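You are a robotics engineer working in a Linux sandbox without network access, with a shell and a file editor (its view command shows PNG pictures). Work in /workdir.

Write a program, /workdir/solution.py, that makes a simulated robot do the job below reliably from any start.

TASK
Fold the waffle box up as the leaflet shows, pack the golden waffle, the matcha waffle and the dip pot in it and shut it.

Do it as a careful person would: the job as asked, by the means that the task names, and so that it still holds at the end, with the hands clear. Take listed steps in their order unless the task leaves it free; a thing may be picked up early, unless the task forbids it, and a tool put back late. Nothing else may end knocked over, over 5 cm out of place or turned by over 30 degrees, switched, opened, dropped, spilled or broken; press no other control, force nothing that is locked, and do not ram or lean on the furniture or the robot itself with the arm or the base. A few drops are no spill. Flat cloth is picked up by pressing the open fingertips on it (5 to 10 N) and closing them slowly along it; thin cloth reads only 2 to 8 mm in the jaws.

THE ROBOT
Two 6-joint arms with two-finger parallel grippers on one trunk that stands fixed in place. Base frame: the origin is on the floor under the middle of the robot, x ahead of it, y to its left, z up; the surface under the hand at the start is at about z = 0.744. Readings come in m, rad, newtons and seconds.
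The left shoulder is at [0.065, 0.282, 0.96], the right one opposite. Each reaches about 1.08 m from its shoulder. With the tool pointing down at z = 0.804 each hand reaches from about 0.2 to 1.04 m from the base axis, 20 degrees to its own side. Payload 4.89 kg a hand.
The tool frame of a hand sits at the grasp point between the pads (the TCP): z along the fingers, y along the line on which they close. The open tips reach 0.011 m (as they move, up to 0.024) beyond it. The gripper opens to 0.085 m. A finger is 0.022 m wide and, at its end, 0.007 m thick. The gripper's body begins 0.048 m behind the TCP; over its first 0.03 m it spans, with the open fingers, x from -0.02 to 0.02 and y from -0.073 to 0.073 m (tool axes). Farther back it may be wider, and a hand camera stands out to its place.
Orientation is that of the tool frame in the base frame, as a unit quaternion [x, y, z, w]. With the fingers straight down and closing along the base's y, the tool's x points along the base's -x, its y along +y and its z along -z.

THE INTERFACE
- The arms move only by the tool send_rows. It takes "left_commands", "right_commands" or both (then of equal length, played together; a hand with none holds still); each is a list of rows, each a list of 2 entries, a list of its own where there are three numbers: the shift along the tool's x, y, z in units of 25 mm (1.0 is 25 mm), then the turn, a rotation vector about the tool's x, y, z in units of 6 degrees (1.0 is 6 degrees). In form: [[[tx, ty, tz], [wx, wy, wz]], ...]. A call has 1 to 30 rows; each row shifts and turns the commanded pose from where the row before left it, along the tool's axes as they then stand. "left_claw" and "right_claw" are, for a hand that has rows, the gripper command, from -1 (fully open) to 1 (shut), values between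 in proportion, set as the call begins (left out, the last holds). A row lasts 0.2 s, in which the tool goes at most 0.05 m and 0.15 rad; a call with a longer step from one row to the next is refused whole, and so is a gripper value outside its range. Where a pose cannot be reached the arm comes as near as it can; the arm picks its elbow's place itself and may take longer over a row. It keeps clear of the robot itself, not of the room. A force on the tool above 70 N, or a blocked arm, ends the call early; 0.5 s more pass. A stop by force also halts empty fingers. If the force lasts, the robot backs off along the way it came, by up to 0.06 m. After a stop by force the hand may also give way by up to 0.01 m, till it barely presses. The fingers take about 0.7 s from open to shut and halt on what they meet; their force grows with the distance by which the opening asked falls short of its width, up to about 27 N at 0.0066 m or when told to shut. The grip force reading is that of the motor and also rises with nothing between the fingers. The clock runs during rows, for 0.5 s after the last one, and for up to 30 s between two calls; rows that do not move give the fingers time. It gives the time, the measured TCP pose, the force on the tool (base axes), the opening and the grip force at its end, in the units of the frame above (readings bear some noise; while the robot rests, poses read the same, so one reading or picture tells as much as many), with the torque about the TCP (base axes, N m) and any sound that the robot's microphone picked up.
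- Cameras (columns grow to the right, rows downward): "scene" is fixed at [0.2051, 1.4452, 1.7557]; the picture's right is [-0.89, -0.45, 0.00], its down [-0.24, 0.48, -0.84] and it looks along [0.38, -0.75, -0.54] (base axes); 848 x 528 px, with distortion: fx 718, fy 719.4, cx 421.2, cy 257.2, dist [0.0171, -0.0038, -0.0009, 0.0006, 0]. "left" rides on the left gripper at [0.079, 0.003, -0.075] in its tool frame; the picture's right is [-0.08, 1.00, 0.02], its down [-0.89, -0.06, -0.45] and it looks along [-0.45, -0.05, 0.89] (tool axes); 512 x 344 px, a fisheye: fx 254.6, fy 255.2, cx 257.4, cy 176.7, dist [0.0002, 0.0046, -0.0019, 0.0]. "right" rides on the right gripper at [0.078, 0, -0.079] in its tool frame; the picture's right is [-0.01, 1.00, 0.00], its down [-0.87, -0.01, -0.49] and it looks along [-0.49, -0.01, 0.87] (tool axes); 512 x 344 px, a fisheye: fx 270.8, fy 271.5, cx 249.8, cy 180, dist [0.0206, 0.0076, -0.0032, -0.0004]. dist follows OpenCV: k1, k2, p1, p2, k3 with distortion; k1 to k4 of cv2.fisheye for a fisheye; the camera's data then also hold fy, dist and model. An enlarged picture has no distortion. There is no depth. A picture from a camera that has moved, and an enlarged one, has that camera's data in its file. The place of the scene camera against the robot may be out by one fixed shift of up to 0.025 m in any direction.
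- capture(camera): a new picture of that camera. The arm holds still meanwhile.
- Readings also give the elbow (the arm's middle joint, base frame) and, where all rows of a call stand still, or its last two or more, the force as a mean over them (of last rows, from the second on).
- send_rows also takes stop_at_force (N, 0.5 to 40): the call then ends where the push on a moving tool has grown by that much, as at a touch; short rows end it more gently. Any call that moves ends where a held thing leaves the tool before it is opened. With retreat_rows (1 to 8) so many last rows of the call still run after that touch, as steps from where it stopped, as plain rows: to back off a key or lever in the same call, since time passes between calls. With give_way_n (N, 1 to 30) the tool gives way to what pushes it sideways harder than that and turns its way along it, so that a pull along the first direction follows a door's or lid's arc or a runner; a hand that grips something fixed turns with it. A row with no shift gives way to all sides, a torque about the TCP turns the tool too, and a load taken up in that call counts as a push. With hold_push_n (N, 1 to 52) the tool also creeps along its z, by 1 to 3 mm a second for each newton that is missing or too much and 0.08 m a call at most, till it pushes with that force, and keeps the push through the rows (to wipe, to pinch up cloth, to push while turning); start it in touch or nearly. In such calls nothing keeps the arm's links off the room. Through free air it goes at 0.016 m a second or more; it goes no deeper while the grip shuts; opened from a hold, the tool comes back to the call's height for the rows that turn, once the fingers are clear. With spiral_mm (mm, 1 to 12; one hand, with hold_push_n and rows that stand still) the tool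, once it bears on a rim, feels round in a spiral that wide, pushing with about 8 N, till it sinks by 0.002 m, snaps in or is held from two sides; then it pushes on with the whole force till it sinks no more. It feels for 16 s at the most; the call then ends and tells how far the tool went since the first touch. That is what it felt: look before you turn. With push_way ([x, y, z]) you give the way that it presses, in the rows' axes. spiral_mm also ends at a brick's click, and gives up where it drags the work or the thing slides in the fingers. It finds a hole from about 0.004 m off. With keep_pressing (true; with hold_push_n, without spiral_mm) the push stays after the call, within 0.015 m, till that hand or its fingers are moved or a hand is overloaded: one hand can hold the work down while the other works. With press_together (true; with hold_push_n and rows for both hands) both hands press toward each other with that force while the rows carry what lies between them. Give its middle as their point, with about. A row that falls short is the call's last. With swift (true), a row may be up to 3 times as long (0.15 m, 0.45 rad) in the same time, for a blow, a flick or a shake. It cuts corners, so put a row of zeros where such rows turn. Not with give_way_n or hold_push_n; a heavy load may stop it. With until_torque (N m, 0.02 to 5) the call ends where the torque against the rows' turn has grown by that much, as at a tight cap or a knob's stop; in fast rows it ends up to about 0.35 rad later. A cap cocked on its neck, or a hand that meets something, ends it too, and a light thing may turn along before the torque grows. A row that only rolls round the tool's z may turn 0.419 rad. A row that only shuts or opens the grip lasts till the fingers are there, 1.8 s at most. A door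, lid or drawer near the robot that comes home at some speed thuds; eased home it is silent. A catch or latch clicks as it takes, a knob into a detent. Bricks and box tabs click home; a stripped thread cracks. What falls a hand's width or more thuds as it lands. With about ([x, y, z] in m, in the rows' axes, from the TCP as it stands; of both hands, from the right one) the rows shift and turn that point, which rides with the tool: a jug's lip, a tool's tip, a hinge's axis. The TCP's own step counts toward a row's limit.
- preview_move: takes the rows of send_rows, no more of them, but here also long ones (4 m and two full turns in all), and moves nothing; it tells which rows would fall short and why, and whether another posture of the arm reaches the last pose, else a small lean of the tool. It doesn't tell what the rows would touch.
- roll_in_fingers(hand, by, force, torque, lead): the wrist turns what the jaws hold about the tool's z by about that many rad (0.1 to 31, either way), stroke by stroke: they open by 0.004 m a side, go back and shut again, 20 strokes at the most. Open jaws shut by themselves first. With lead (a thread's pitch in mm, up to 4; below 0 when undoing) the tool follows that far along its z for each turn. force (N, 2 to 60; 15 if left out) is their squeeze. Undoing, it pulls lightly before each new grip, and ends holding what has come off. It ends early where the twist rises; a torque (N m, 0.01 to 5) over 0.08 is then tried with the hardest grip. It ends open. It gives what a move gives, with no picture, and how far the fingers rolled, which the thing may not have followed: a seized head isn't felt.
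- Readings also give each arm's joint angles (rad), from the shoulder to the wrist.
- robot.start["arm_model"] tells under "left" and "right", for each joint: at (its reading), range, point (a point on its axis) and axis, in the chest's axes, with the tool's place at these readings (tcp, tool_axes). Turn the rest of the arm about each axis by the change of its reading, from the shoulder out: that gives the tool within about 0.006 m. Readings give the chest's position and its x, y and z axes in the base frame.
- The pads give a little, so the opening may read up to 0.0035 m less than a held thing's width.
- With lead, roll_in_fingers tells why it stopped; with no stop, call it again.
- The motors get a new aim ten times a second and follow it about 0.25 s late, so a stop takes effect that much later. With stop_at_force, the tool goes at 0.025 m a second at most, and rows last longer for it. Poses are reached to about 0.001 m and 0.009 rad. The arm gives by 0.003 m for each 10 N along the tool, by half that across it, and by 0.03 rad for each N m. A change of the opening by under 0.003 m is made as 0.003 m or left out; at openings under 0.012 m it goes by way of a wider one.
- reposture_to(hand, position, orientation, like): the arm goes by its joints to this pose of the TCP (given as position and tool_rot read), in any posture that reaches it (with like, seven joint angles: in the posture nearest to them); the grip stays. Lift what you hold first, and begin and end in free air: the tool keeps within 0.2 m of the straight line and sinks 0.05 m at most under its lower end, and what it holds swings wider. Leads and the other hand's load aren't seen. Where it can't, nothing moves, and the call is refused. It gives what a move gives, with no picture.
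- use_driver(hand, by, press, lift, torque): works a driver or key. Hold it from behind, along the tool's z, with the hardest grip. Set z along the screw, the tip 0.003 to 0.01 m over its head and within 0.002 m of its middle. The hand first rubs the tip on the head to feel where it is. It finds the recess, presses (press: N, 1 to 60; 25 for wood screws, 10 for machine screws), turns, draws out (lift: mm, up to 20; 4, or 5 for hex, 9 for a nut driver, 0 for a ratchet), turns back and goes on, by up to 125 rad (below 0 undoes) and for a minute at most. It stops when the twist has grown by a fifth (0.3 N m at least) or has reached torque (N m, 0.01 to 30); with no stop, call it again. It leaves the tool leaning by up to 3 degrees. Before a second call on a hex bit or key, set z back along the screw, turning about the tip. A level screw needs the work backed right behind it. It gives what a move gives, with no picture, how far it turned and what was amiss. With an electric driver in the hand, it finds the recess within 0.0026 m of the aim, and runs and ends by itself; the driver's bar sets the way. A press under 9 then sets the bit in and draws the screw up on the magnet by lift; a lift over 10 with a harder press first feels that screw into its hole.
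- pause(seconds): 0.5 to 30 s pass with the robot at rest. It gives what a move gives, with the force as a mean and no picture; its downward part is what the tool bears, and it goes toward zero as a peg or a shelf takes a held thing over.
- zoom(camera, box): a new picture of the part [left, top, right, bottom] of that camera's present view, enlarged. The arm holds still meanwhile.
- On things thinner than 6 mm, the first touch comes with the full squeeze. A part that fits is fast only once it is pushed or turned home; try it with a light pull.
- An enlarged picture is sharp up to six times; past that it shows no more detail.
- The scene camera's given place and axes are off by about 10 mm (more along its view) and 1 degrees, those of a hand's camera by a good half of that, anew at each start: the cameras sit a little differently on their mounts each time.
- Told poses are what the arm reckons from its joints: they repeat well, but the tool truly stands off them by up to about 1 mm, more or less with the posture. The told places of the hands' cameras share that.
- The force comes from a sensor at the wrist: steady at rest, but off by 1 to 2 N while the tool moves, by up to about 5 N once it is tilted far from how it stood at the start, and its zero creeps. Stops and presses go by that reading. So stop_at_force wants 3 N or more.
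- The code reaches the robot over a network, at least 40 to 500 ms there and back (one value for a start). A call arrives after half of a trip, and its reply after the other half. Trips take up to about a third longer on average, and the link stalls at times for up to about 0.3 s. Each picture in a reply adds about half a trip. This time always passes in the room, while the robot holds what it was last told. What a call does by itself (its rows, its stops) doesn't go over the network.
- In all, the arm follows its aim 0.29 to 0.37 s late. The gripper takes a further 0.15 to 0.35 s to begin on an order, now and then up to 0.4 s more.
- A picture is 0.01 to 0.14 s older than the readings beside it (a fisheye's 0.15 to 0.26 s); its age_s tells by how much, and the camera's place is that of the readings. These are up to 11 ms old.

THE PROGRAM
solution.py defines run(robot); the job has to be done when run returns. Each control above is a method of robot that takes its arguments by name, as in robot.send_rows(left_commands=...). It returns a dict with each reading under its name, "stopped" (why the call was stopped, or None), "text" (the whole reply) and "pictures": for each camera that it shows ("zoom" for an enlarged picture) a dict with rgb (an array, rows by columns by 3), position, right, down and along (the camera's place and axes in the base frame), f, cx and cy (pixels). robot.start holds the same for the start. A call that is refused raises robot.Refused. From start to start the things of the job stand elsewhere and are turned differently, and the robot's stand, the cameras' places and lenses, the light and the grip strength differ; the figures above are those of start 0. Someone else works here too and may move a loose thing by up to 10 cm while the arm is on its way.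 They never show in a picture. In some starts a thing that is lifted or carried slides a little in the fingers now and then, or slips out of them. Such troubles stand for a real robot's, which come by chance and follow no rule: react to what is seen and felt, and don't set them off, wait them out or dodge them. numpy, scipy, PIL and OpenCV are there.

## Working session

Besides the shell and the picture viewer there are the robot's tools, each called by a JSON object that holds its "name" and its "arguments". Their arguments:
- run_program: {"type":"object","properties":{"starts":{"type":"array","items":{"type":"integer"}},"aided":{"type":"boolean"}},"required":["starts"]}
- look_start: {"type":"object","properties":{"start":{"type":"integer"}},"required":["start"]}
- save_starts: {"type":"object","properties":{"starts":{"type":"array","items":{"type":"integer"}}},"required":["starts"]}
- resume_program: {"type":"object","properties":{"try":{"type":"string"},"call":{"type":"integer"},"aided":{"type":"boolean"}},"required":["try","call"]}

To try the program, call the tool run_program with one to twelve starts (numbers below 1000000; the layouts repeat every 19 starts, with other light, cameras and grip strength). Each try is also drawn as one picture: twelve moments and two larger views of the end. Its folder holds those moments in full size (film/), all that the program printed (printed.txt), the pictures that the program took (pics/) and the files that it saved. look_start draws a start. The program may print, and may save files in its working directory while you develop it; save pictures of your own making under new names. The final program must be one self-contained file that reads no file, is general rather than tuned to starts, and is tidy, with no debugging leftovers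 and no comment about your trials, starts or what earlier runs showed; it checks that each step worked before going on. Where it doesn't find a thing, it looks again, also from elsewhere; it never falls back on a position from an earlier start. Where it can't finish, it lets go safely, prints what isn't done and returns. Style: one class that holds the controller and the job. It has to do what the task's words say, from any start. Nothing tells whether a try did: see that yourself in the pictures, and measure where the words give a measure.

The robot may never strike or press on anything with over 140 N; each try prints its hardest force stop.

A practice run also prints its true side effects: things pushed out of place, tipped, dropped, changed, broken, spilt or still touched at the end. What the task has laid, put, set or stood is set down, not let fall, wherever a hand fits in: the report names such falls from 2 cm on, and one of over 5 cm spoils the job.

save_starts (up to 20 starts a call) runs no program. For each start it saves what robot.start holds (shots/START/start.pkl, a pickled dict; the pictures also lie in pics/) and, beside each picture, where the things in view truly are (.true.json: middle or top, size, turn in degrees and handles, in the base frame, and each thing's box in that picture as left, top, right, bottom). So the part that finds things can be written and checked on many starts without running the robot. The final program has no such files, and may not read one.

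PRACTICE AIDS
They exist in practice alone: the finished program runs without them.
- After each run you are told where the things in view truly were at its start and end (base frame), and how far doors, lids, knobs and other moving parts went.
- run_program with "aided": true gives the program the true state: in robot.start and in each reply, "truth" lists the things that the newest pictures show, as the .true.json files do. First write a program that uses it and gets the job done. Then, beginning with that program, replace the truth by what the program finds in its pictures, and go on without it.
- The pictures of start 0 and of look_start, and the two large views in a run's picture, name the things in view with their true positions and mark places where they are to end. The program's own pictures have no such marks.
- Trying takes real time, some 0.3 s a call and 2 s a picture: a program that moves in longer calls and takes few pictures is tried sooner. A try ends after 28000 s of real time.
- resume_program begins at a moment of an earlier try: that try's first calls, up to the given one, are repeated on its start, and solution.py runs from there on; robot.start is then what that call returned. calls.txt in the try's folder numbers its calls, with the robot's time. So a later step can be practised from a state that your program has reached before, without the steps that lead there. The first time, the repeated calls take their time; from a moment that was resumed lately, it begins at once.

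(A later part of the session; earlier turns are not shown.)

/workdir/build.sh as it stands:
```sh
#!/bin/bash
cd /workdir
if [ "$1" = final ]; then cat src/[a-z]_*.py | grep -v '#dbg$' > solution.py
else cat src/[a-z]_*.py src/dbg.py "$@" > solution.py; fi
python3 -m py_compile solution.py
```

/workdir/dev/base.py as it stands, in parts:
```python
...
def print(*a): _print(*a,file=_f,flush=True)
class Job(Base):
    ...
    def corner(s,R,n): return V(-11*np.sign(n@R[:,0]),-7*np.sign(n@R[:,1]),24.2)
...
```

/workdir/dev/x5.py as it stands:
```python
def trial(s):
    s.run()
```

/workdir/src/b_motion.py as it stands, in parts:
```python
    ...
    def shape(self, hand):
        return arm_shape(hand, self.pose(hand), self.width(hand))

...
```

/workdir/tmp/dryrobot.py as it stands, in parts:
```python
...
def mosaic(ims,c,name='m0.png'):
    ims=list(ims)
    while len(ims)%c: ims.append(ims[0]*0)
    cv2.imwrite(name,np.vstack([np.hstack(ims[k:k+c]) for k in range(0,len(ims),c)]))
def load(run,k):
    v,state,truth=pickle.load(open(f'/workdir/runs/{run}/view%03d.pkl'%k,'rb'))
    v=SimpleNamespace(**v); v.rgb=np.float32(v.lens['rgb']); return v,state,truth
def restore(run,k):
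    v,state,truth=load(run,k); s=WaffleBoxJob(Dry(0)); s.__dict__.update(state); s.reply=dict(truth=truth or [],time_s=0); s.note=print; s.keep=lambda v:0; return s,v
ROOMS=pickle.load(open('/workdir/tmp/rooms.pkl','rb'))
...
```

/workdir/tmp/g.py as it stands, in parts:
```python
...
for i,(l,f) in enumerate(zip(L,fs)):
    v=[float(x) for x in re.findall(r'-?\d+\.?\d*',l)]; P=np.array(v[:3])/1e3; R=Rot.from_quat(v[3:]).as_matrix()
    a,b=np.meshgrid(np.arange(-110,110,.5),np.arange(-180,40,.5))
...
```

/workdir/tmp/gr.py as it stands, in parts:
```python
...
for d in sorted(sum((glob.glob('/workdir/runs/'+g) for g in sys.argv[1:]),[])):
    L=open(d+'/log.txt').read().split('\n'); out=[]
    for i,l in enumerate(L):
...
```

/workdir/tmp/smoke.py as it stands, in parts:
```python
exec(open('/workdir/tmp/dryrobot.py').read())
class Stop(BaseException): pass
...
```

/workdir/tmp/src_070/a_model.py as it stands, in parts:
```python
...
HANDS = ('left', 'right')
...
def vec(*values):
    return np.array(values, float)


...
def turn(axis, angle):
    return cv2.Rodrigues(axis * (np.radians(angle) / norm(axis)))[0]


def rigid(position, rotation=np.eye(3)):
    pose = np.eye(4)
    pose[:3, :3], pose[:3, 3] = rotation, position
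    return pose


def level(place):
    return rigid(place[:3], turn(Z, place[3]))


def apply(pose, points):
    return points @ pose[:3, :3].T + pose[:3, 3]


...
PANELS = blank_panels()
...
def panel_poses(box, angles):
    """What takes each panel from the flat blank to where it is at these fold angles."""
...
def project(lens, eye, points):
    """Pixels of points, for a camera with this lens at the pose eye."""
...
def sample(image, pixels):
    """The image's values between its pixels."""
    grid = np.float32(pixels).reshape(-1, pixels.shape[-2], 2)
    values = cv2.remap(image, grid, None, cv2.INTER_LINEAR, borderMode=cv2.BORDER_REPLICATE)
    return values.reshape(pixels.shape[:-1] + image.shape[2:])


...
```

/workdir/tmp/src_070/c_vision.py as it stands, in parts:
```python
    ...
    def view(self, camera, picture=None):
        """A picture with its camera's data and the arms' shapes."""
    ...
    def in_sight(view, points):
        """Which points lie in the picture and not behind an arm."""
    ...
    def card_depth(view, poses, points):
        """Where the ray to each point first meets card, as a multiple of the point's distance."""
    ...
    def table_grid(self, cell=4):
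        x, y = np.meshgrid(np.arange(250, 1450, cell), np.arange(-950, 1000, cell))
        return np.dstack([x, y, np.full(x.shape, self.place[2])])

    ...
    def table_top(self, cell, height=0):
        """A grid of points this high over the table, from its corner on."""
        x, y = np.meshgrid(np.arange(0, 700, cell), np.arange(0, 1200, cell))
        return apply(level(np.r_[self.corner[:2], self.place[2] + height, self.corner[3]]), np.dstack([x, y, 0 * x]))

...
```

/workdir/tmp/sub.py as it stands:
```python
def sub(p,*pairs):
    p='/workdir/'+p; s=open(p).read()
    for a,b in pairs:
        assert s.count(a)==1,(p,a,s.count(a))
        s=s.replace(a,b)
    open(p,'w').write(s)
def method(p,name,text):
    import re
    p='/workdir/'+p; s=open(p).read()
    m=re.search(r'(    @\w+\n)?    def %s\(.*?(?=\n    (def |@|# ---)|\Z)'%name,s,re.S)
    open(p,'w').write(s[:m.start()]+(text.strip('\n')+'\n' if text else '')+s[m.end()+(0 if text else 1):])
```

```bash
cd /workdir && cat src/c_vision.py
```

```text
    # ------------------------------------------------------------------ seeing

    def view(self, camera, picture=None):
        """A picture with its camera's data and the arms' shapes."""
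        picture = picture or self.robot.capture(camera=camera)['pictures'][camera]
        axes = np.column_stack([picture['right'], picture['down'], picture['along']])
        told = rigid(1000 * np.array(picture['position']), Rotation.from_matrix(axes).as_matrix())
        if camera in HANDS:
            self.lens[camera], self.mount[camera] = picture, inv(self.pose(camera)) @ told
        view = SimpleNamespace(camera=camera, lens=picture, told=told, eye=told @ self.trim[camera],
                               rgb=np.float32(picture['rgb']), arms=[self.shape(hand) for hand in HANDS])
        self.keep(view)  #dbg
        return view

    @staticmethod
    def in_sight(view, points):
        """Which points lie in the picture and not behind an arm."""
        height, width = view.lens['rgb'].shape[:2]
        pixels = project(view.lens, view.eye, points)
        rays = points - view.eye[:3, 3]
        depth = norm(rays, axis=-1)
        rays = rays / depth[..., None]
        seen = (pixels > 4).all(-1) & (pixels < (width - 5, height - 5)).all(-1)
        seen &= rays @ view.eye[:3, 2] > cos(57)
        for arm in view.arms:
            for centre, radius in zip(arm.centres[0] - view.eye[:3, 3], arm.radii + 4):
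                if norm(centre) > radius + 25:
                    along = rays @ centre
                    seen &= (along < np.sqrt(centre @ centre - radius ** 2)) | (along > depth + radius)
        return seen

    @staticmethod
    def card_depth(view, poses, points):
        """Where the ray to each point first meets card, as a multiple of the point's distance."""
        depth = np.full(points.shape[:-1], np.inf)
        for name, pose in poses.items():
            origin, rays = apply(inv(pose), view.eye[:3, 3]), (points - view.eye[:3, 3]) @ pose[:3, :3]
            t = (1.5 - origin[2]) / (rays[..., 2] + 1e-9)
            cells = np.clip(origin[:2] + rays[..., :2] * t[..., None] + 350.5, 0, 699).astype(int)
            met = PANELS[name].mask[cells[..., 1], cells[..., 0]] & (t > 0)
            depth = np.where(met, np.minimum(depth, t), depth)
        return depth

    def look(self, hand, points, distance, unlike=()):
        """Take a picture from where the hand sees these points best, and unlike earlier views."""
        middle = (points.min(0) + points.max(0)) / 2
        eyes, slants = [], []
        for slant, bearing, roll in product((0, 15, 30, 45), range(0, 360, 30), range(0, 360, 30)):
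            if slant or not bearing:
                facing = turn(turn(Z, bearing) @ Y, slant) @ turn(Z, roll) @ DOWN
                eyes.append(rigid(middle - facing[:, 2] * distance / cos(slant), facing @ turn(X, -10)))
                slants.append(slant)
        poses = np.array(eyes) @ inv(self.mount[hand])
        shape, other = arm_shape(hand, poses, OPEN), self.shape(OTHER[hand])
        gaps = self.clearance(shape, self.room_blocks() + self.card_blocks(), other)
        *rows, now, rest = stances(hand, np.r_[poses, [self.aim[hand], self.rest_pose(hand)]])
        for share in (0.12, 0.25, 0.4):
            on_the_way = stance_poses(hand, np.array(rows) + share * (rest - rows))
            gaps = np.minimum(gaps, arm_gaps(arm_shape(hand, on_the_way, OPEN), other))
        scores = {}
        for k in np.flatnonzero((gaps > 20) & (poses[:, 2, 2] < -0.55)):
            own = SimpleNamespace(centres=shape.centres[k:k + 1, :12], radii=shape.radii[:12])
            seen = self.in_sight(SimpleNamespace(lens=self.lens[hand], eye=eyes[k], arms=[own, other]), points)
            novelty = min([1] + [norm(eyes[k][:3, :3] - view.eye[:3, :3]) / 3
                                 + norm(eyes[k][:3, 3] - view.eye[:3, 3]) / 700 for view in unlike])
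            ease = min(gaps[k], 60) / 400 - abs(rows[k][6] - now[6]) / 3000
            scores[k] = seen.mean() + 0.8 * novelty - (slants[k] / 80) ** 2 + ease
        if not scores:
            raise RuntimeError(f'the {hand} hand has nowhere to look from')
        self.travel(hand, poses[max(scores, key=scores.get)], OPEN)
        return self.view(hand)

    def table_grid(self, cell=4):
        x, y = np.meshgrid(np.arange(250, 1450, cell), np.arange(-950, 1000, cell))
        return np.dstack([x, y, np.full(x.shape, self.place[2])])

    def slopes(self, view, grid, channel, blur, faint=8):
        """The gradient of one colour over the table's plane, with strong edges levelled."""
        image = cv2.GaussianBlur(sample(view.rgb, project(view.lens, view.eye, grid))[..., channel], (0, 0), blur)
        slope = np.dstack(np.gradient(image)[::-1])
        seen = cv2.resize(np.float32(self.in_sight(view, grid[::3, ::3])), image.shape[::-1])
        return np.float32(slope / (norm(slope, axis=2, keepdims=True) + faint) * seen[..., None])

    @staticmethod
    def match_outline(slope, points, normals, yaw, cell=4):
        """How well a bright shape with this outline and yaw fits at each cell of the grid."""
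        rotation = turn(Z, yaw)[:2, :2]
        cells = np.round(points[:, :2] @ rotation.T / cell).astype(int)
        reach = abs(cells).max()
        kernel = np.zeros((2 * reach + 1, 2 * reach + 1, 2), np.float32)
        np.add.at(kernel, (cells[:, 1] + reach, cells[:, 0] + reach), -normals[:, :2] @ rotation.T)
        return sum(cv2.filter2D(slope[..., k], -1, kernel[..., k], borderType=cv2.BORDER_CONSTANT)
                   for k in (0, 1)) / len(points)

    def spot_blank(self, views):
        """The flat blank's rough place in the view that shows it best, or None."""
        grid = self.table_grid()
        points, normals = (np.concatenate([getattr(p, key) for p in PANELS.values()]) for key in ('rim', 'normals'))
        above = SimpleNamespace(eye=rigid(1e4 * Z))
        outer = np.isinf(self.card_depth(above, panel_poses(np.eye(4), {}), points + 5 * normals))
        best = 0.35, None
        for view in views:
            slope = self.slopes(view, grid, 0, 1.5)
            for yaw in range(0, 360, 3):
                fit = self.match_outline(slope, points[outer], normals[outer], yaw)
                if fit.max() > best[0]:
                    best = fit.max(), np.r_[grid.reshape(-1, 3)[fit.argmax()], yaw]
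        self.note('spot_blank', best)  #dbg
        return best[1]

    def card_edges(self, view, reach):
        """Look for edges within reach (pixels) of the card's outline.

        Returns how many of its points are in sight, and a function that tells by how much
        given poses of the panels miss the edges found.
        """
        poses = panel_poses(self.box, self.angles)
        rims, acrosses, alongs = [], [], []
        for name, panel in PANELS.items():
            alongs.append(np.cross(panel.normals, Z))
            rays = unit(panel.rim - apply(inv(poses[name]), view.eye[:3, 3]))
            across = unit(np.cross(rays, alongs[-1]))
            acrosses.append(across * np.sign((across * panel.normals).sum(1, keepdims=True)))
            cut_in_view = (rays * panel.normals).sum(1) < 0
            overhang = np.where(panel.cut, abs(across[:, 2]) * np.where(cut_in_view, 0.3, 1), 1)
            rims.append(panel.rim + 1.5 * overhang[:, None] * acrosses[-1])

        def outline(poses, shifts=[0] * len(rims)):
            return np.concatenate([apply(pose, rim + shift) for pose, rim, shift in zip(poses.values(), rims, shifts)])

        points = outline(poses)
        across, along = outline(poses, acrosses) - points, outline(poses, alongs) - points
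        pixels = project(view.lens, view.eye, points)
        normals = unit(project(view.lens, view.eye, points + across) - pixels)
        usable = self.in_sight(view, points)
        for beyond in (2, 6):
            usable &= np.isinf(self.card_depth(view, poses, points + beyond * across))
        offsets = np.arange(-reach - 2, reach + 3)
        profile = np.mean([sample(view.rgb, project(view.lens, view.eye, points + aside * along)[:, None]
                                  + normals[:, None] * offsets[:, None]) for aside in np.linspace(-5, 5, 5)], 0) @ (1, 0, -0.6)
        drop = profile[:, :-2] - profile[:, 2:]
        peak = 1 + (drop[:, 1:-1] * (1 - 0.4 * abs(offsets[2:-2]) / reach)).argmax(1)
        before, at, after = (drop[np.arange(len(peak)), peak + k] for k in (-1, 0, 1))
        found = usable & (at > 15) & (at >= before) & (at >= after)
        shift = offsets[1 + peak] + 0.5 * (after - before) / np.maximum(2 * at - before - after, 1e-3)
        pixels = pixels + normals * shift[:, None]
        self.edges = pixels, usable, found  #dbg
        return usable.sum(), lambda poses: ((project(view.lens, view.eye, outline(poses)[found]) - pixels[found])
                                            * normals[found]).sum(1)

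    def fit_box(self, views, names=(), reaches=(6, 3, 2), calibrate=False):
        """Fit the box's place and these fold angles to its outline; if asked, its height and the cameras too.

        Returns the share of the outline that lies where it should.
        """
        free = [0, 1, 2, 3] if calibrate else [0, 1, 3]
        cameras = HANDS if calibrate else ()
        loose = [name for name, panel in PANELS.items() if panel.parent == 'lid' and self.angles[name] > 20]
        doubts = {**dict.fromkeys(loose, 5), **dict.fromkeys(names, 15)}
        expected = vec(*(self.angles[name] for name in doubts))

        def misses(values):
            self.place[free], bends, trims = np.split(values, [len(free), len(free) + len(doubts)])
            self.angles.update(zip(doubts, expected + bends))
            for camera, trim in zip(cameras, trims.reshape(-1, 6)):
                self.trim[camera] = rigid(trim[:3], Rotation.from_rotvec(trim[3:] / 500).as_matrix())
            for view in views:
                view.eye = view.told @ self.trim[view.camera]
            poses = panel_poses(self.box, self.angles)
            return np.concatenate([edge(poses) for edge in edges])

        def costs(values, scale):
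            miss = misses(values) / scale
            return np.r_[values[len(free):] / spreads, scale * np.sign(miss) * np.sqrt(np.log1p(miss ** 2))]

        spreads = vec(*doubts.values(), *[8] * 6 * len(cameras))
        values = np.r_[self.place[free], 0 * spreads]
        for reach in reaches:
            counts, edges = zip(*(self.card_edges(view, reach) for view in views))
            if len(misses(values)) < 30:
                return 0
            values = least_squares(costs, values, args=[reach / 4], max_nfev=25).x
        share = (abs(misses(values)) < 1.3).sum() / sum(counts)
        self.note('fit_box share %.2f n %d' % (share, sum(counts)), self.place, self.box_error(), self.angle_error(doubts)) if calibrate else 0  #dbg
        return share

    def card_cues(self, view):
        """The view without distortion: where it is card-coloured (up to 1) or not (-1), and dark cut edges."""
        rays = np.dstack([*np.meshgrid(*(np.arange(-half, half) for half in FLAT_MIDDLE)),
                          np.full(2 * FLAT_MIDDLE[::-1], FLAT_FOCUS)]) @ view.eye[:3, :3].T
        points = view.eye[:3, 3] + rays * (view.eye[2, 3] - self.place[2]) / np.maximum(-rays[..., 2:], 20)
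        seen = cv2.resize(np.float32(self.in_sight(view, points[2::4, 2::4])), points.shape[1::-1]) > 0.9
        red, _, blue = np.moveaxis(np.log(sample(view.rgb, project(view.lens, view.eye, points)) + 8), 2, 0)
        warmth = cv2.GaussianBlur(red - blue, (0, 0), 0.8)
        warmth -= np.percentile(warmth[seen], 20)
        least = np.interp(np.exp(red), (235, 258), (0.23, 0))  # glare washes the colour out
        card = np.float32(np.clip(np.minimum(warmth - least, 0.9 - warmth) / 0.08, -1, 1))
        dark = cv2.morphologyEx(red, cv2.MORPH_BLACKHAT, np.ones((7, 7)))
        return card * seen, np.clip(cv2.GaussianBlur(dark, (0, 0), 1.5) * 8 - 0.6, 0, 1) * seen

    def match_box(self, views, names):
        """The place and the angles of these folds at which the box covers what looks like card.

        Returns two answers, the likelier first: one found from what is expected, one from guessed angles.
        """
        cues = [(inv(view.eye), *self.card_cues(view)) for view in views]
        expected = np.r_[self.place, [self.angles[name] for name in names]]

        def likeness(values):
            poses = panel_poses(level(values[:4]), {**self.angles, **dict(zip(names, values[4:]))})
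            total = -2 * np.minimum(abs(values - expected), 20).sum()
            total += 30 * min(0, min(apply(poses[name], PANELS[name].corners)[:, 2].min() for name in PANELS) - values[2])
            for inward, card, dark in cues:
                covered = np.zeros(card.shape, np.uint8)
                for name, panel in PANELS.items():
                    pose = inward @ poses[name]
                    cv2.fillPoly(covered, [np.int32(16 * flat_pixels(apply(pose, panel.corners)))], 1, shift=4)
                    if name in names:
                        rim = apply(pose, panel.rim)
                        facing = np.maximum(-(unit(rim) @ pose[:3, :3] * panel.normals).sum(1), 0)
                        total += 20 * (facing * panel.cut) @ sample(dark, flat_pixels(rim))
                total += cv2.mean(card, covered)[0] * cv2.countNonZero(covered)
            return total

        def climb(values, stages):
            best = likeness(values)
            for size, moves in stages:
                for _ in range(4 if size else 1):
                    before = best
                    for move in moves:
                        amounts = (-size, size) if size else np.arange(-15, 120, 7) - values @ move
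                        for trial in values + np.outer(amounts, move):
                            score = likeness(trial)
                            if score > best:
                                values, best = trial, score
                    if best == before:
                        break
            return values

        units = np.eye(len(expected))
        shifts, bends = [units[0], units[1], units[3] / 4], dict(zip(names, units[4:]))
        pairs = [bends[PANELS[name].parent] - share * bends[name]
                 for name in names if PANELS[name].parent in names for share in (1, 1.5)]
        pairs += [share * bend + np.r_[self.box[:3, :3] @ PANELS[name].out, np.zeros(len(names) + 1)]
                  for name, bend in bends.items() for share in (-2, -1, -0.5, 0.5, 1, 2)]
        fine = [(size, [*shifts, *bends.values(), *pairs]) for size in (8, 4, 2)]
        guesses = np.random.default_rng(0).uniform(0, 100, (100 * len(names), len(names)))
        guesses = sorted((np.r_[self.place, guess] for guess in guesses), key=likeness)[-4:]
        answers = (climb(expected, [(40, shifts), (16, shifts), (None, bends.values()), *fine]),
                   max((climb(guess, fine) for guess in (expected, *guesses)), key=likeness))
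        return sorted(answers, key=likeness, reverse=True)

    def find_box(self, views, names):
        """Fit the box to the views. Returns the share of its outline that fits, and the greatest change of an angle."""
        expected, fits = self.angles, []
        for values in (*self.match_box(views, names), np.r_[self.place, [expected[name] for name in names]]):
            self.place, self.angles = values[:4].copy(), {**expected, **dict(zip(names, values[4:]))}
            share = self.fit_box(views, names)
            change = max((abs(self.angles[name] - expected[name]) for name in names), default=0)
            fits.append((share + 0.16 * (change < 15) - 0.08 * len(fits), share, change, self.place, self.angles))
        _, share, change, self.place, self.angles = max(fits, key=lambda fit: fit[0])
        self.note('box', *['%.2f' % f[1] for f in fits], '%.2f' % share, self.box_error(), self.angle_error(names))  #dbg
        return share, change

    def card_points(self, names=PANELS):
        poses = panel_poses(self.box, self.angles)
        return np.concatenate([apply(poses[name], PANELS[name].corners) for name in names])

    def inspect(self, hand, *names):
        """See where the box is and how it is folded, at these creases and those that stand free."""
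        points = self.card_points([*PANELS, *names * 4])
        for group in (('floor', 'back wall'), ('front wall', 'inner wall'), ('back wall', 'lid')):
            names += group * bool(4 < self.angles[group[0]] < 80)
        names, views = [name for name in PANELS if name in names], []
        place, expected = self.place, self.angles
        for distance, least in ((250, 0.5), (280, 0.46), (430, 0.42), (250, 0.38)):
            views = views[-1:] + [self.look(hand, points, distance, views)]
            self.place, self.angles = place, expected
            share, change = self.find_box(views, names)
            if share < least:
                points = self.card_points()
            elif len(views) > 1 or (change < 13 and 'lid' not in names):
                return
        self.place, self.angles = place, expected
        raise RuntimeError("the box can't be made out")

    def check(self, hand, name, least, *names):
        """Make sure by sight that a panel is folded at least so far."""
        self.inspect(hand, name, *names)
        self.note('CHECK', name, self.true_angles())  #dbg
        if self.angles[name] < least:
            raise RuntimeError(f'the {name} is not folded')

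    def find_table(self, views):
        """The corner where the table's front edge meets the counter on the right."""
        grid = self.table_grid()
        above = SimpleNamespace(eye=rigid(self.place[:3] + 1e4 * Z))
        card = np.isfinite(self.card_depth(above, panel_poses(self.box, self.angles), grid))
        bare = cv2.dilate(np.uint8(card), np.ones((11, 11))) == 0
        slopes = np.array([self.slopes(view, grid, 0, 1.2, 2) * bare[..., None] for view in views])
        cells = grid[..., :2] - self.place[:2]

        def strongest(across, near, far, start, end, signed):
            along = across[::-1] * (-1, 1)
            offsets, lengths = cells @ across, cells @ along
            inside = (offsets > near) & (offsets < far) & (lengths > start) & (lengths < end)
            steps = slopes[:, inside] @ across
            votes = ((steps if signed else abs(steps)) - abs(slopes[:, inside] @ along)).sum(0)
            sums = np.convolve(np.bincount(np.int32(offsets[inside] - near), votes), np.hanning(21), 'same')
            return sums.max(), near + sums.argmax()

        (_, front), yaw = max((strongest(vec(cos(yaw), sin(yaw)), -380, -30, -650, 550, False), yaw)
                              for yaw in np.arange(-45, 80, 0.5))
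        _, end = strongest(vec(sin(yaw), -cos(yaw)), 300, 1100, front, front + 400, True)
        self.corner = np.r_[self.place[:3] + turn(Z, yaw) @ vec(front, -end, 0), yaw]

    def find_leaflet(self, views):
        """Fit the leaning white sheet to the views, beginning with its lower edge on the table."""
        grid = self.table_grid()
        slope = sum(self.slopes(view, grid, 2, 1.5) for view in views)
        across = np.outer(np.linspace(-0.48, 0.48, 40) * LEAFLET_WIDTH, Y)
        up = turn(Y, -LEAFLET_SLOPE) @ X
        rising = np.outer(np.linspace(0.03, 0.97, 20) * LEAFLET_LENGTH, up)
        border = np.concatenate([across, rising + Y * LEAFLET_WIDTH / 2, rising - Y * LEAFLET_WIDTH / 2])
        outward = np.repeat([-up, Y, -Y], (40, 20, 20), 0)

        def best_of(places):
            poses = np.array([level(place) for place in places])
            inner, outer = ((border + gap * outward) @ poses[:, :3, :3].transpose(0, 2, 1) + poses[:, None, :3, 3]
                            for gap in (-5, 5))
            total = 0
            for view in views:
                white, beside = (sample(view.rgb, project(view.lens, view.eye, points))[..., 2]
                                 for points in (inner, outer))
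                total += (np.clip(white - beside, -20, 110) * self.in_sight(view, inner)).sum(1)
            return places[np.argmax(total)]

        behind = apply(inv(level(self.corner)), grid)[..., 0] > 250
        behind &= norm(grid - apply(self.box, 60 * Y), axis=2) > 175
        places = []
        for yaw in self.corner[3] + np.arange(-60, 61, 3):
            fit = self.match_outline(slope, across, np.tile(-X, (40, 1)), yaw) * behind
            middle = grid.reshape(-1, 3)[fit.argmax()]
            places += [np.r_[middle + turn(Z, yaw) @ Y * shift, yaw] for shift in range(-160, 161, 8)]
        place = best_of(places)
        for size in (6, 3, 1.5):
            place = best_of([place + size * vec(x, y, 0, yaw / 4) for x, y, yaw in product(range(-2, 3), repeat=3)])
        self.leaflet = place

    def table_top(self, cell, height=0):
        """A grid of points this high over the table, from its corner on."""
        x, y = np.meshgrid(np.arange(0, 700, cell), np.arange(0, 1200, cell))
        return apply(level(np.r_[self.corner[:2], self.place[2] + height, self.corner[3]]), np.dstack([x, y, 0 * x]))

    def before_leaflet(self, view, points):
        """Which points are neither hidden by the leaflet nor seen against it."""
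        eye, rays = apply(inv(self.leaflet_sheet()), view.eye[:3, 3]), apply(inv(self.leaflet_sheet()), points)
        crossing = eye + (rays - eye) * eye[2] / (eye[2] - rays[..., 2:])
        return (rays[..., 2] > 30) | (abs(crossing) > vec(LEAFLET_LENGTH, LEAFLET_WIDTH, 1) / 2 + 4).any(-1)

    def coloured_like(self, view, name, points):
        """How much points have this food's colour, judged against the grey of the table; 0 is in doubt."""
        table = self.table_top(8)
        bare = self.in_sight(view, table) & self.before_leaflet(view, table)
        bare &= np.isinf(self.card_depth(view, panel_poses(self.box, self.angles), table))
        if bare.sum() < 50:
            return np.full(points.shape[:-1], -1.0)
        colours, greys = (np.log(sample(view.rgb, project(view.lens, view.eye, p)) + 4) for p in (points, table))
        red, green, blue = np.moveaxis(colours - np.median(greys[bare], 0), -1, 0)
        yellow = green - blue
        orange = 3 * (red - green) - yellow / 2
        return np.min({'golden waffle': (yellow - 0.48, orange - 0.1, red + 0.5),
                       'matcha waffle': (yellow - 0.37, -orange - 0.1, green + 0.7),
                       'dip pot': (blue / 1.5 - 0.32, 0.3 + blue - red)}[name], 0)

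    def spot_food(self, view, name, lift=0):
        """A food's place and size, if it is seen lying this high above the table.

        It is the patch of its colour that has its shape at the most levels of strictness.
        """
        pot, cell = name == 'dip pot', 1.25
        grid = self.table_top(cell, lift + RIM_HEIGHTS[name])
        rough, unhindered = grid[::6, ::6], SimpleNamespace(lens=view.lens, eye=view.eye, arms=[])
        in_frame = np.uint8(self.in_sight(unhindered, rough) & self.before_leaflet(view, rough))
        likeness = np.where(cv2.resize(in_frame, grid.shape[1::-1]), self.coloured_like(view, name, grid), -1)
        likeness = cv2.medianBlur(np.float32(likeness), 3)
        contours = [contour for strictness in np.linspace(-0.2, 0.2, 11) for contour in
                    cv2.findContours(np.uint8(likeness > strictness), cv2.RETR_LIST, cv2.CHAIN_APPROX_NONE)[0]
                    if len(contour) > 60 and cv2.contourArea(contour, oriented=True) < 0]
        found = []
        for contour in contours:
            middle, sides, yaw = cv2.minAreaRect(contour)
            length, width = cell * (max(sides) + 0.3), cell * (min(sides) + 0.3)
            filled = cv2.contourArea(cv2.convexHull(contour)) * cell ** 2 / (length * width)
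            if pot:
                likely = 38 < width < 58 and length < 1.12 * width and 0.68 < filled < 0.86
                length = width = (length + width) / 2
            else:
                likely = 86 < length < 125 and 1.8 < length / width < 2.45 and filled > 0.8
            place = np.r_[apply(level(self.corner), cell * vec(*middle, 0))[:2], self.place[2] + lift,
                          self.corner[3] + yaw + 90 * (sides[1] > sides[0])]
            food = SimpleNamespace(name=name, place=place, size=vec(length, width, POT_HEIGHT if pot else WAFFLE_HEIGHT))
            if likely and cv2.contourArea(contour) * cell ** 2 > 0.55 * length * width:
                on_card = np.isfinite(self.card_depth(view, panel_poses(self.box, self.angles), place[None, :3]))[0]
                found += [food] * int(self.lies_in_box(food) or not on_card)
        votes = max(([food for food in found if norm(food.place[:2] - other.place[:2]) < 4] for other in found),
                    key=len, default=[])
        self.votes = len(votes)  #dbg
        votes.sort(key=lambda food: food.size[1])
        return votes[len(votes) // 2] if len(votes) > (1 if lift else 3) else None

    def food_shift(self, hand, food, pose):
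        """How far from this pose the hand's camera sees a food; None if it is nowhere near."""
        spots = vec(*product(np.linspace(-0.46, 0.46, 7), np.linspace(-0.44, 0.44, 7), (0,)))
        if food.name == 'dip pot':
            spots /= np.maximum(norm(spots, axis=1, keepdims=True) / 0.44, 1)
        spots = apply(pose, spots * food.size + RIM_HEIGHTS[food.name] * Z)
        shifts = vec(*product(range(-20, 21), range(-20, 21), (0,)))
        likeness = self.coloured_like(self.view(hand), food.name, spots + shifts[:, None])
        for strictness in (0, -0.06, -0.12, -0.18):
            shares = (likeness > strictness).mean(1)
            best = np.argmax(shares - norm(shifts, axis=1) / 250)
            if shares[best] > 0.8 + strictness:
                self.note('food_shift', shifts[best], '%.2f' % shares[best], self.food_error(food.name, pose), strictness)  #dbg
                return shifts[best]
        return None

    def see_foods(self, view):
        """Note where the view shows foods on the table, and tell which."""
        seen = {name: self.spot_food(view, name) for name in FOODS if name not in self.packed}
        self.foods.update({name: food for name, food in seen.items() if food})
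        return [name for name, food in seen.items() if food]

    @staticmethod
    def nearest(point):
        return min(HANDS, key=lambda hand: norm(point - ARM_BASE * MIRROR[hand]))

    def look_at_table(self, middle, distance, unlike=()):
        hand = self.nearest(middle)
        self.park(OTHER[hand])
        return self.look(hand, middle + distance * vec(*product((-0.3, 0, 0.3), (-0.3, 0, 0.3), (0,))), distance, unlike)

    def find_food(self, name):
        """Look at a food from close by; where it isn't to be seen, search the table for it."""
        views = []
        for along in (None, 250, 500, 750, 1000, 300):
            if along:
                self.see_foods(self.look_at_table(apply(level(self.corner), vec(230, along, 0)), 400))
            if name in self.foods:
                views.append(self.look_at_table(self.foods.pop(name).place[:3], 230, views))
                if name in self.see_foods(views[-1]):
                    self.note('found', self.foods[name].size, self.food_error(name, level(self.foods[name].place)))  #dbg
                    return self.foods[name]
        raise RuntimeError(f"the {name} can't be found")

    def survey(self):
        """Find the blank, the table and the leaflet, and true up the hand cameras on the blank."""
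        views = [self.view(hand) for hand in HANDS]
        place = self.spot_blank(views)
        self.move({hand: [rigid(Z * max(0, REST_HEIGHT - aim[2, 3])) @ aim] for hand, aim in self.aim.items()})
        if place is None:
            place = self.spot_blank([self.view('scene')])
        for y in (300, 0, 600):
            if place is None:
                place = self.spot_blank([self.look('left', vec((780, y, TABLE_GUESS)), 430)])
        if place is None:
            raise RuntimeError('the blank is not in sight')
        self.place = place
        for distance, hand in ((420, 'left'), (420, 'right'), (250, 'right'), (250, 'left')):
            self.park(OTHER[hand])
            own = []
            for _ in range(3):
                own.append(self.look(hand, self.card_points(), distance, own))
            views += own
            self.fit_box(views, reaches=(12, 8, 5, 3, 2), calibrate=True)
            if distance > 400:
                views.append(self.view(OTHER[hand]))
                self.find_table(views)
                self.find_leaflet(views)
                self.note('room', self.corner, self.leaflet)  #dbg
        for view in views[::-1]:
            self.see_foods(view)
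        self.note('foods', *[self.food_error(name, level(food.place)) for name, food in self.foods.items()])  #dbg
        for name in FOODS:
            if name not in self.foods:
                self.find_food(name)
```

```bash
cd /workdir && ./build.sh dev/x5.py && cat > tmp/rm1.py <<'EOF'
exec(open('/workdir/tmp/dryrobot.py').read())
import glob,re
for d in sorted(glob.glob('/workdir/runs/0[4-7]*')):
    if not os.path.exists(d+'/log.txt'): continue
    L=[l for l in open(d+'/log.txt') if ' room [' in l]
    if not L: continue
    i=int(d.split('start')[1].split('_')[0])%19; c,lf=np.array(ROOMS[i][1]),np.array(ROOMS[i][2]); out=[]
    for l in L:
        v=np.array(re.findall(r'-?\d+\.?\d*',l)[1:],float)
        out.append('%4.0f %4.0f %4.1f / %3.0f %3.0f %2.0f'%(*apply(inv(level(c)),v[:3])[:2],v[3]-c[3],*apply(inv(level(lf)),v[4:7])[:2],v[7]-lf[3]))
    print('%2d'%i,os.path.basename(d).replace('_start',':'),' | '.join(out))
EOF
python3 tmp/rm1.py | sort -n -s -k1,1
```

```text
 0 061:95   -6   11 -0.5 /  -8  -8  0 |   -5    9 -0.5 /  -7  -5  0
 0 068:114   -5   10 -0.5 /  -6  -7 -0 |   -4    6 -0.5 /  -6  -6  0
 1 044:20    6    6  0.5 /  -8   1  1 |    7    1  0.5 /  -7  -1  1
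 1 049:1    8    9  0.5 /  -6  -0  1 |    8    4  0.5 /  -5  -2  1
 1 050:1    8    9  0.5 /  -6  -1  1 |    8    4  0.5 /  -5  -1  1
 1 061:96    6   10  0.5 /  -6   3  0 |    5    6  0.5 /  -7  -1  1
 1 066:96    6    9  0.5 /  -7   1  1 |    6    6  0.5 /  -7  -1  1
 1 068:115    8   22  0.5 /  -9   1  1 |    7   28  0.5 /  -6  -3  1
 1 070:134    7    9  0.5 /  -8   1  1 |    7    5  0.5 /  -6  -0  1
 2 049:2   -2   27 -1.0 /  -3  11 -1 |   -2   26 -1.0 /  -3   8 -1
 2 050:2   -2   28 -1.0 /  -4  10 -1 |   -2   27 -1.0 /  -3   8 -1
 2 066:97   -2   46 -1.0 /  -4   7 -1 |   -3   46 -1.0 /  -6   7 -1
 2 067:97   -2   47 -1.0 /  -5   7 -1 |   -3   46 -1.0 /  -6   7 -1
 2 070:135    1   22 -0.5 /  -8  12 -0 |   -4   21 -1.0 /  -6   7 -1
 3 061:98   -7   51 -0.5 / -12  15 -2 |    1   49  0.0 / -12  15 -2
 3 066:98   -7   50 -0.5 / -13  16 -2 |    1   48  0.0 / -12  15 -2
 3 068:117   -1   25  0.0 / -12  15 -2 |   -5   28 -0.5 / -11  14 -2
 3 070:136   -6   27 -0.5 / -12  12 -2 |   -5   26 -0.5 / -11  14 -2
 4 066:99   15   -8  0.5 /  10   5 -4 |   16  -11  0.5 /  10   3 -4
 4 067:99   15   -7  0.5 /  10   4 -4 |   16  -11  0.5 /  10   3 -4
 4 068:118    6    2  0.0 /   7   5 -4 |    7   -3  0.0 /   7   2 -4
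 4 068:99   15   -7  0.5 /  10   5 -4 |   16  -11  0.5 /  10   3 -4
 4 070:137   14   -9  0.5 /  10   3 -4 |    8  -11  0.0 /   8   3 -4
 5 067:100    9    7  0.5 / -13   5 -3 |    9    8  0.5 / -12   4 -3
 5 070:138    4    9  0.0 / -14   3 -3 |    3   15  0.0 / -13   4 -3
 6 046:25   -2   17  0.0 /  -5  -7 -0 |   -9   10 -0.5 /  -7  -8 -1
 6 067:101   -9   29 -0.5 /  -8  -7 -1 |   -9   37 -0.5 /  -7  -7 -1
 6 068:101   -9   28 -0.5 /  -8  -9 -1 |   -9   36 -0.5 /  -7  -8 -1
 6 068:120  -10   24 -0.5 /  -8 -10 -0 |  -10   12 -0.5 /  -7 -11 -1
 7 044:26    2   17 -0.5 /  -4  -0  1 |    1   18 -0.5 /  -2  -2  0
 7 061:102    4   -4  0.0 /  -1  -0  0 |    0   -1 -0.5 /  -2   0 -0
 7 066:102    4   -5  0.0 /   0   1  0 |    0   -2 -0.5 /  -2   0 -0
 7 067:102    4   -5  0.0 /  -1   1  0 |    0   -2 -0.5 /  -2   0 -0
 7 070:140   -5   23 -1.0 /  -3  -1 -1 |    1   18 -0.5 /  -2  -0  0
 8 041:8   22   -6  2.5 / -21 -24  2 |   23   -7  2.5 / -20 -24  2
 8 061:103   18  -24  2.0 / -19 -25  2 |   18  -31  2.0 / -19 -23  2
 8 070:141   17  -14  2.0 / -19 -24  1 |   18  -24  2.0 / -17 -25  2
 9 066:104    8 -104  3.5 /   5  -5  0 |    3 -110  3.0 /   4  -8  0
 9 068:104    2 -106  3.0 /   5  -7  0 |    3 -111  3.0 /   4  -8  0
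10 067:105   21  -10  0.5 /   9  14 -2 |   21  -17  0.5 /  12  15 -2
10 070:143   24  -17  1.0 /  11  15 -2 |   27  -21  1.0 /  11  17 -2
11 067:106   -4   10 -0.5 /  -4 -13  1 |   -3    8 -0.5 /  -4 -11  1
11 068:106   -4   10 -0.5 /  -4 -11  1 |   -4    8 -0.5 /  -5 -10  1
12 067:107    5   29 -0.5 /  38   9  1 |    6   22 -0.5 /  38   7  1
12 070:145    3   23 -0.5 /  34   6  1 |    5   19 -0.5 /  37   6  1
13 061:108   11   21  0.5 /  -2  -2  3 |    6   12  0.0 /  -1  -2  3
13 066:108   11   21  0.5 /  -2  -2  3 |   11   11  0.5 /  -1  -3  3
13 068:127    3   13  0.0 /  -2  -4  3 |    3    9  0.0 /  -2  -3  3
14 067:109   14   -1  0.5 / -26   8  1 |   13   -4  0.5 / -26   6  1
15 067:110    3   19  0.5 / -25  -7  1 |    5   19  0.5 / -23  -7  1
15 070:148    5    0  0.5 / -23  -4  1 |    8 -258  0.5 / -21  -6  1
16 068:111    4   15  0.0 /  -9  -3 -3 |   -2   18 -0.5 / -10  -1 -2
16 068:130    3   -2  0.0 / -12  -1 -2 |   -2   -4 -0.5 / -10  -3 -2
17 067:112   -5   14 -0.5 /  17   9  2 |   -3   14 -0.5 /  17   7  2
17 070:150   -3    4 -0.5 /  15   4  2 |  -10   20 -1.0 /  16   6  2
18 044:37    9    5  0.5 /   8  -4  1 |   10    4  0.5 /  10  -1  1
18 066:113   10   -1  0.5 /  12  -2  1 |    9   -3  0.5 /  10  -1  1
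18 067:113   10   18  0.5 /  11  -4  2 |   10   -3  0.5 /  10  -3  2
18 070:151   10   21  0.5 /  10  -1  1 |   10   21  0.5 /  10  -2  1
```

```bash
cd /workdir && cat > tmp/rm2.py <<'EOF'
exec(open('/workdir/tmp/dryrobot.py').read())
def survey_views(run):
    s,v=restore(run,12)
    views=[load(run,k)[0] for k in range(1,12)]
    views=[v for v in views if v.camera!='scene'][:10]
    for v in views: v.eye=v.told@s.trim[v.camera]
    return s,views
if __name__=='__main__':
    s,views=survey_views(sys.argv[1]); i=int(sys.argv[1].split('start')[1])%19
    c=np.array(ROOMS[i][1],float); c[2]=s.place[2]
    a,b=np.meshgrid(np.arange(900,-500,-4),np.arange(700,-200,-4))
    g=apply(level(c),np.dstack([b,a,0*a])); ims=[]
    for v in views:
        im=np.uint8(np.clip(sample(v.rgb,project(v.lens,v.eye,g))*s.in_sight(v,g)[...,None]*1.2,0,255))[...,::-1].copy()
        cv2.line(im,(225,0),(225,175),(0,0,255)); cv2.line(im,(0,175),(225,175),(0,0,255))
        e=apply(inv(level(c)),v.eye[:3,3]); cv2.putText(im,'%s %d %d %d'%(v.camera[0],*e),(3,218),0,.45,(0,255,255),1,cv2.LINE_AA)
        ims.append(im)
    mosaic(ims,4)
EOF
python3 tmp/rm2.py 070_start148
```

```text
(no output)
```

View /workdir/tmp/m0.png

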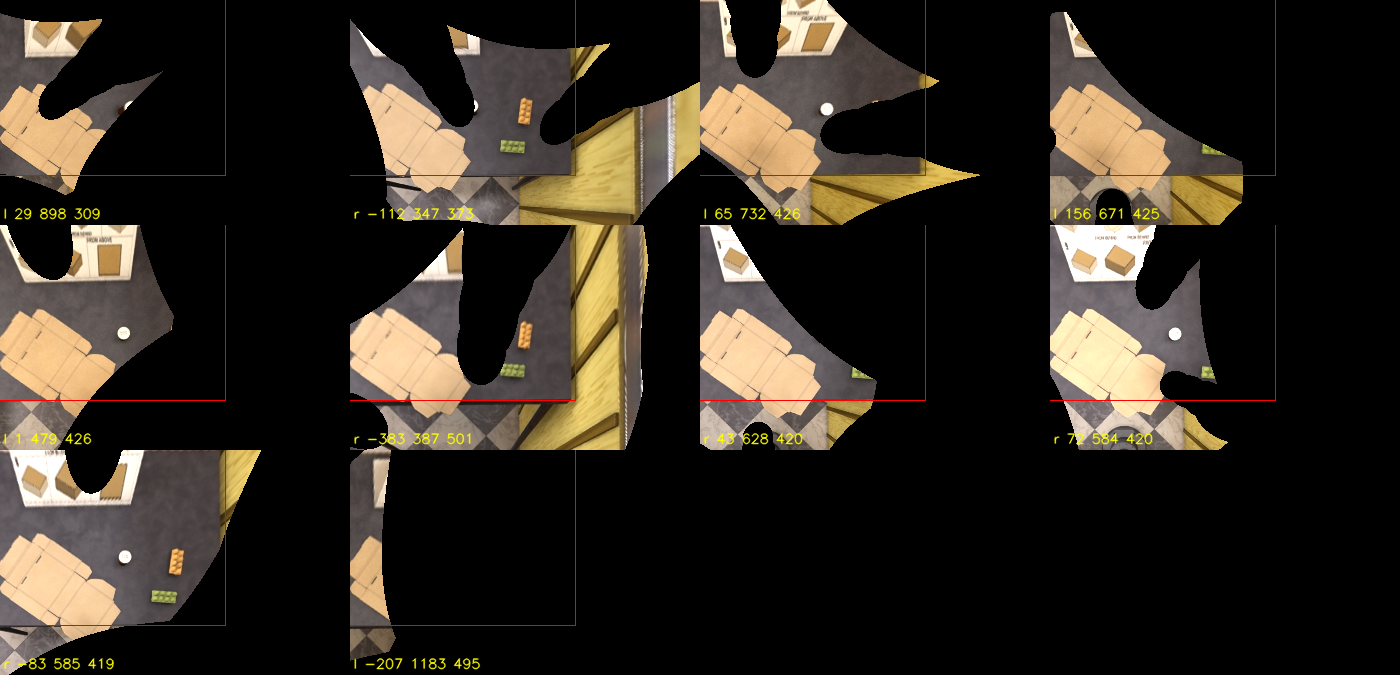

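```bash
cd /workdir && cat > tmp/rm3.py <<'EOF'
__name__='x'; exec(open('/workdir/tmp/rm2.py').read())
import glob
runs={}
for d in sorted(glob.glob('/workdir/runs/06[6-8]*')+glob.glob('/workdir/runs/070*')): runs[int(d.split('start')[1])%19]=os.path.basename(d)
ims=[]
for i in range(19):
    s,views=survey_views(runs[i]); c=np.array(ROOMS[i][1],float); c[2]=s.place[2]
    a,b=np.meshgrid(np.arange(600,-400,-4),np.arange(520,-80,-4)); g=apply(level(c),np.dstack([b,a,0*a]))
    acc=np.zeros(g.shape); n=np.zeros(g.shape[:2])+1e-6
    for v in views:
        m=s.in_sight(v,g); acc+=sample(v.rgb,project(v.lens,v.eye,g))*m[...,None]; n+=m
    im=np.uint8(np.clip(acc/n[...,None]*1.2,0,255))[...,::-1].copy()
    cv2.line(im,(150,120),(150,130),(0,0,255)); cv2.putText(im,str(i),(3,145),0,.45,(0,255,255),1,cv2.LINE_AA); ims.append(im)
mosaic(ims,5)
EOF
python3 tmp/rm3.py
```

```text
(no output)
```

View /workdir/tmp/m0.png

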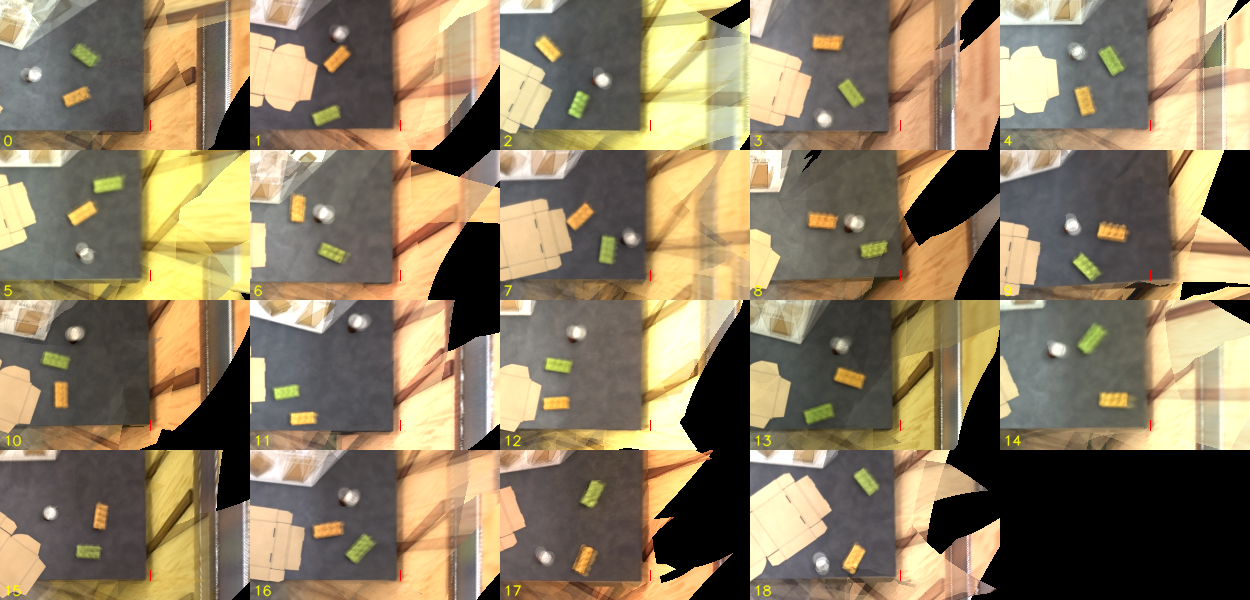

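```bash
cd /workdir && python3 - <<'EOF'
exec(open('/workdir/tmp/sub.py').read())
method('src/c_vision.py','find_table','''    def off_blank(self, grid, margin):
        """Which points of a grid on the table lie at least so many cells from the blank."""
        above = SimpleNamespace(eye=rigid(self.place[:3] + 1e4 * Z))
        card = np.isfinite(self.card_depth(above, panel_poses(self.box, self.angles), grid))
        return cv2.dilate(np.uint8(card), None, iterations=margin) == 0

    def find_table(self, views):
        """The corner where the table's front edge, the strongest line before the blank, meets the counter."""
        grid = self.table_grid()
        slopes = np.array([self.slopes(view, grid, 0, 1.2, 2) for view in views]) * self.off_blank(grid, 5)[..., None]
        cells = grid[..., :2] - self.place[:2]

        def strongest(yaw):
            across, along = turn(Z, yaw).T[:2, :2]
            offsets, lengths = cells @ across, cells @ along
            inside = (offsets > -380) & (offsets < -30) & (lengths > -650) & (lengths < 550)
            votes = (abs(slopes[:, inside] @ across) - abs(slopes[:, inside] @ along)).sum(0)
            sums = np.convolve(np.bincount(np.int32(offsets[inside] + 380), votes), np.hanning(21), 'same')
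            return sums.max(), sums.argmax() - 380, yaw

        _, front, yaw = max(map(strongest, np.arange(-45, 80, 0.5)))
        self.corner = np.r_[self.place[:3] + turn(Z, yaw) @ vec(front, -1300, 0), yaw]
        self.corner[:3] = self.counter_face(views, self.table_top(4)[:, :100])

    def counter_face(self, views, grid):
        """The first point of the grid's row that best parts the counter's warm wood from the grey table."""
        bare, wooden, count = self.off_blank(grid, 5), 0, 10
        for hand in HANDS:
            own = [view for view in views if view.camera == hand]
            warmth = np.log(np.array([sample(view.rgb, project(view.lens, view.eye, grid)) for view in own]) + 8) @ (1, 0, -1)
            seen = np.array([self.in_sight(view, grid) & bare for view in own])
            if seen.any():
                votes = np.clip((warmth - np.percentile(warmth[seen], 15) - 0.3) / 0.1, -1, 1)
                wooden, count = wooden + (votes * seen).sum((0, 2)), count + seen.sum((0, 2))
        self.profile = wooden / count  #dbg
        return grid[np.cumsum(wooden / count).argmax(), 0]
''')
EOF
./build.sh dev/x5.py; cat > tmp/rm4.py <<'EOF'
__name__='x'; exec(open('/workdir/tmp/rm2.py').read())
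import glob
runs={}
for d in sorted(glob.glob('/workdir/runs/0[4-7]*')):
    if os.path.exists(d+'/view012.pkl') and ' room [' in open(d+'/log.txt').read(): runs[int(d.split('start')[1])]=os.path.basename(d)
for i in range(int(sys.argv[1]),19,2):
  out=[]
  for n in sorted(runs):
    if n%19!=i: continue
    s,views=survey_views(runs[n]); c=np.array(ROOMS[i][1],float); o=[]
    s.angles=dict.fromkeys(PANELS,0)
    for V in (views[:6],views):
        s.find_table(V); cs=np.cumsum(s.profile); k=cs.argmax(); far=abs(np.arange(len(cs))-k)>20
        o.append('%.0f(%.0f)'%(apply(inv(level(c)),s.corner[:3])[1],cs[k]-cs[far].max()))
    out.append('%d: '%n+' '.join(o))
  print('%2d'%i,' | '.join(out),flush=True)
EOF
time ./dry.sh tmp/rm4.py 0 1 | sort -n
```

```text
 0 95: 29(19) 31(19) | 114: 30(19) 30(19)
 1 1: 26(20) 26(20) | 20: 26(20) 26(20) | 96: 31(18) 31(19) | 115: 30(19) 30(19) | 134: 27(19) 31(19)
 2 2: 44(19) 44(19) | 97: 44(18) 48(19) | 135: 47(14) 47(19)
 3 98: 51(19) 49(19) | 117: -738(5) -738(3) | 136: 50(19) 50(19)
 4 99: 13(18) 15(19) | 118: 16(17) 16(17) | 137: 8(19) 8(19)
 5 100: 32(18) 32(18) | 138: 38(18) 38(18)
 6 25: 32(18) 32(18) | 101: 41(18) 41(18) | 120: 35(19) 35(19)
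 7 26: 17(19) 17(19) | 102: 22(19) 22(19) | 140: 21(19) 21(19)
 8 8: -506(12) -2(5) | 103: -6(17) -6(17) | 141: -6(17) -2(17)
 9 104: -86(17) -82(18)
10 105: 4(18) 4(18) | 143: 2(17) 2(17)
11 106: 29(18) 29(18)
12 107: 40(19) 40(19) | 145: 39(2) 39(4)
13 108: 35(19) 33(19) | 127: 35(19) 35(19)
14 109: 18(14) 22(14)
15 110: 17(18) 21(19) | 148: 17(19) 17(19)
16 111: 20(19) 20(19) | 130: 19(19) 19(19)
17 112: -593(0) -593(0) | 150: 37(17) 37(17)
18 37: 21(18) 21(18) | 113: 20(18) 20(18) | 151: 16(18) 20(19)
real	1m35.818s
user	2m57.079s
sys	0m0.961s
```

```bash
cd /workdir && python3 - <<'EOF'
exec(open('/workdir/tmp/sub.py').read())
method('src/c_vision.py','counter_face','''    def counter_face(self, views, grid):
        """The start of the grid's row that best parts the counter, which is warmer or brighter, from the table."""
        bare, unlike, count = self.off_blank(grid, 5), 0, 10
        for hand in HANDS:
            own = [view for view in views if view.camera == hand]
            seen = np.array([self.in_sight(view, grid) & bare for view in own])
            colours = np.log([sample(view.rgb, project(view.lens, view.eye, grid)) + 8 for view in own])
            cues = colours @ vec((10, 4), (0, 0), (-10, 0))
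            if seen.any():
                votes = np.clip((cues - np.percentile(cues[seen], 25, axis=0)).max(-1) - 3, -1, 1)
                unlike, count = unlike + (votes * seen).sum((0, 2)), count + seen.sum((0, 2))
        self.profile = unlike / count  #dbg
        return grid[np.cumsum(unlike / count).argmax(), 0]
''')
EOF
./build.sh dev/x5.py; sed -i 's/>20$/>40/' tmp/rm4.py; time ./dry.sh tmp/rm4.py 0 1 | sort -n
```

```text
 0 95: 29(38) 31(38) | 114: 30(38) 30(38)
 1 1: 22(38) 26(39) | 20: 26(39) 26(39) | 96: 31(38) 31(38) | 115: 26(38) 30(39) | 134: 27(38) 27(38)
 2 2: 44(36) 44(36) | 97: 44(35) 44(36) | 135: 47(35) 47(35)
 3 98: 51(33) 49(33) | 117: 50(31) 50(31) | 136: 46(32) 50(33)
 4 99: 13(30) 11(31) | 118: 12(28) 12(29) | 137: 8(33) 8(34)
 5 100: 32(33) 32(33) | 138: 38(32) 38(32)
 6 25: 32(36) 32(36) | 101: 41(37) 41(37) | 120: 35(38) 35(38)
 7 26: 17(30) 17(29) | 102: 22(28) 22(29) | 140: 17(29) 21(30)
 8 8: -506(27) -2(9) | 103: -6(31) -6(31) | 141: -6(31) -2(32)
 9 104: -86(36) -82(36)
10 105: 4(37) 4(37) | 143: 2(37) 2(37)
11 106: 29(38) 29(38)
12 107: 40(38) 40(38) | 145: 35(32) 39(34)
13 108: 35(33) 33(32) | 127: 35(33) 35(32)
14 109: 14(27) 18(27)
15 110: 17(35) 21(35) | 148: 17(30) 17(33)
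16 111: 20(32) 20(32) | 130: 15(32) 19(32)
17 112: 31(34) 31(37) | 150: 37(33) 37(33)
18 37: 21(28) 21(27) | 113: 20(29) 20(29) | 151: 16(30) 16(30)
real	1m36.410s
user	2m55.378s
sys	0m1.066s
```

```bash
cd /workdir && sed -i 's/mosaic(ims,4)/mosaic([cv2.resize(i,None,fx=.75,fy=.75) for i in ims],5)/' tmp/rm2.py && python3 tmp/rm2.py 041_start8
```

```text
(no output)
```

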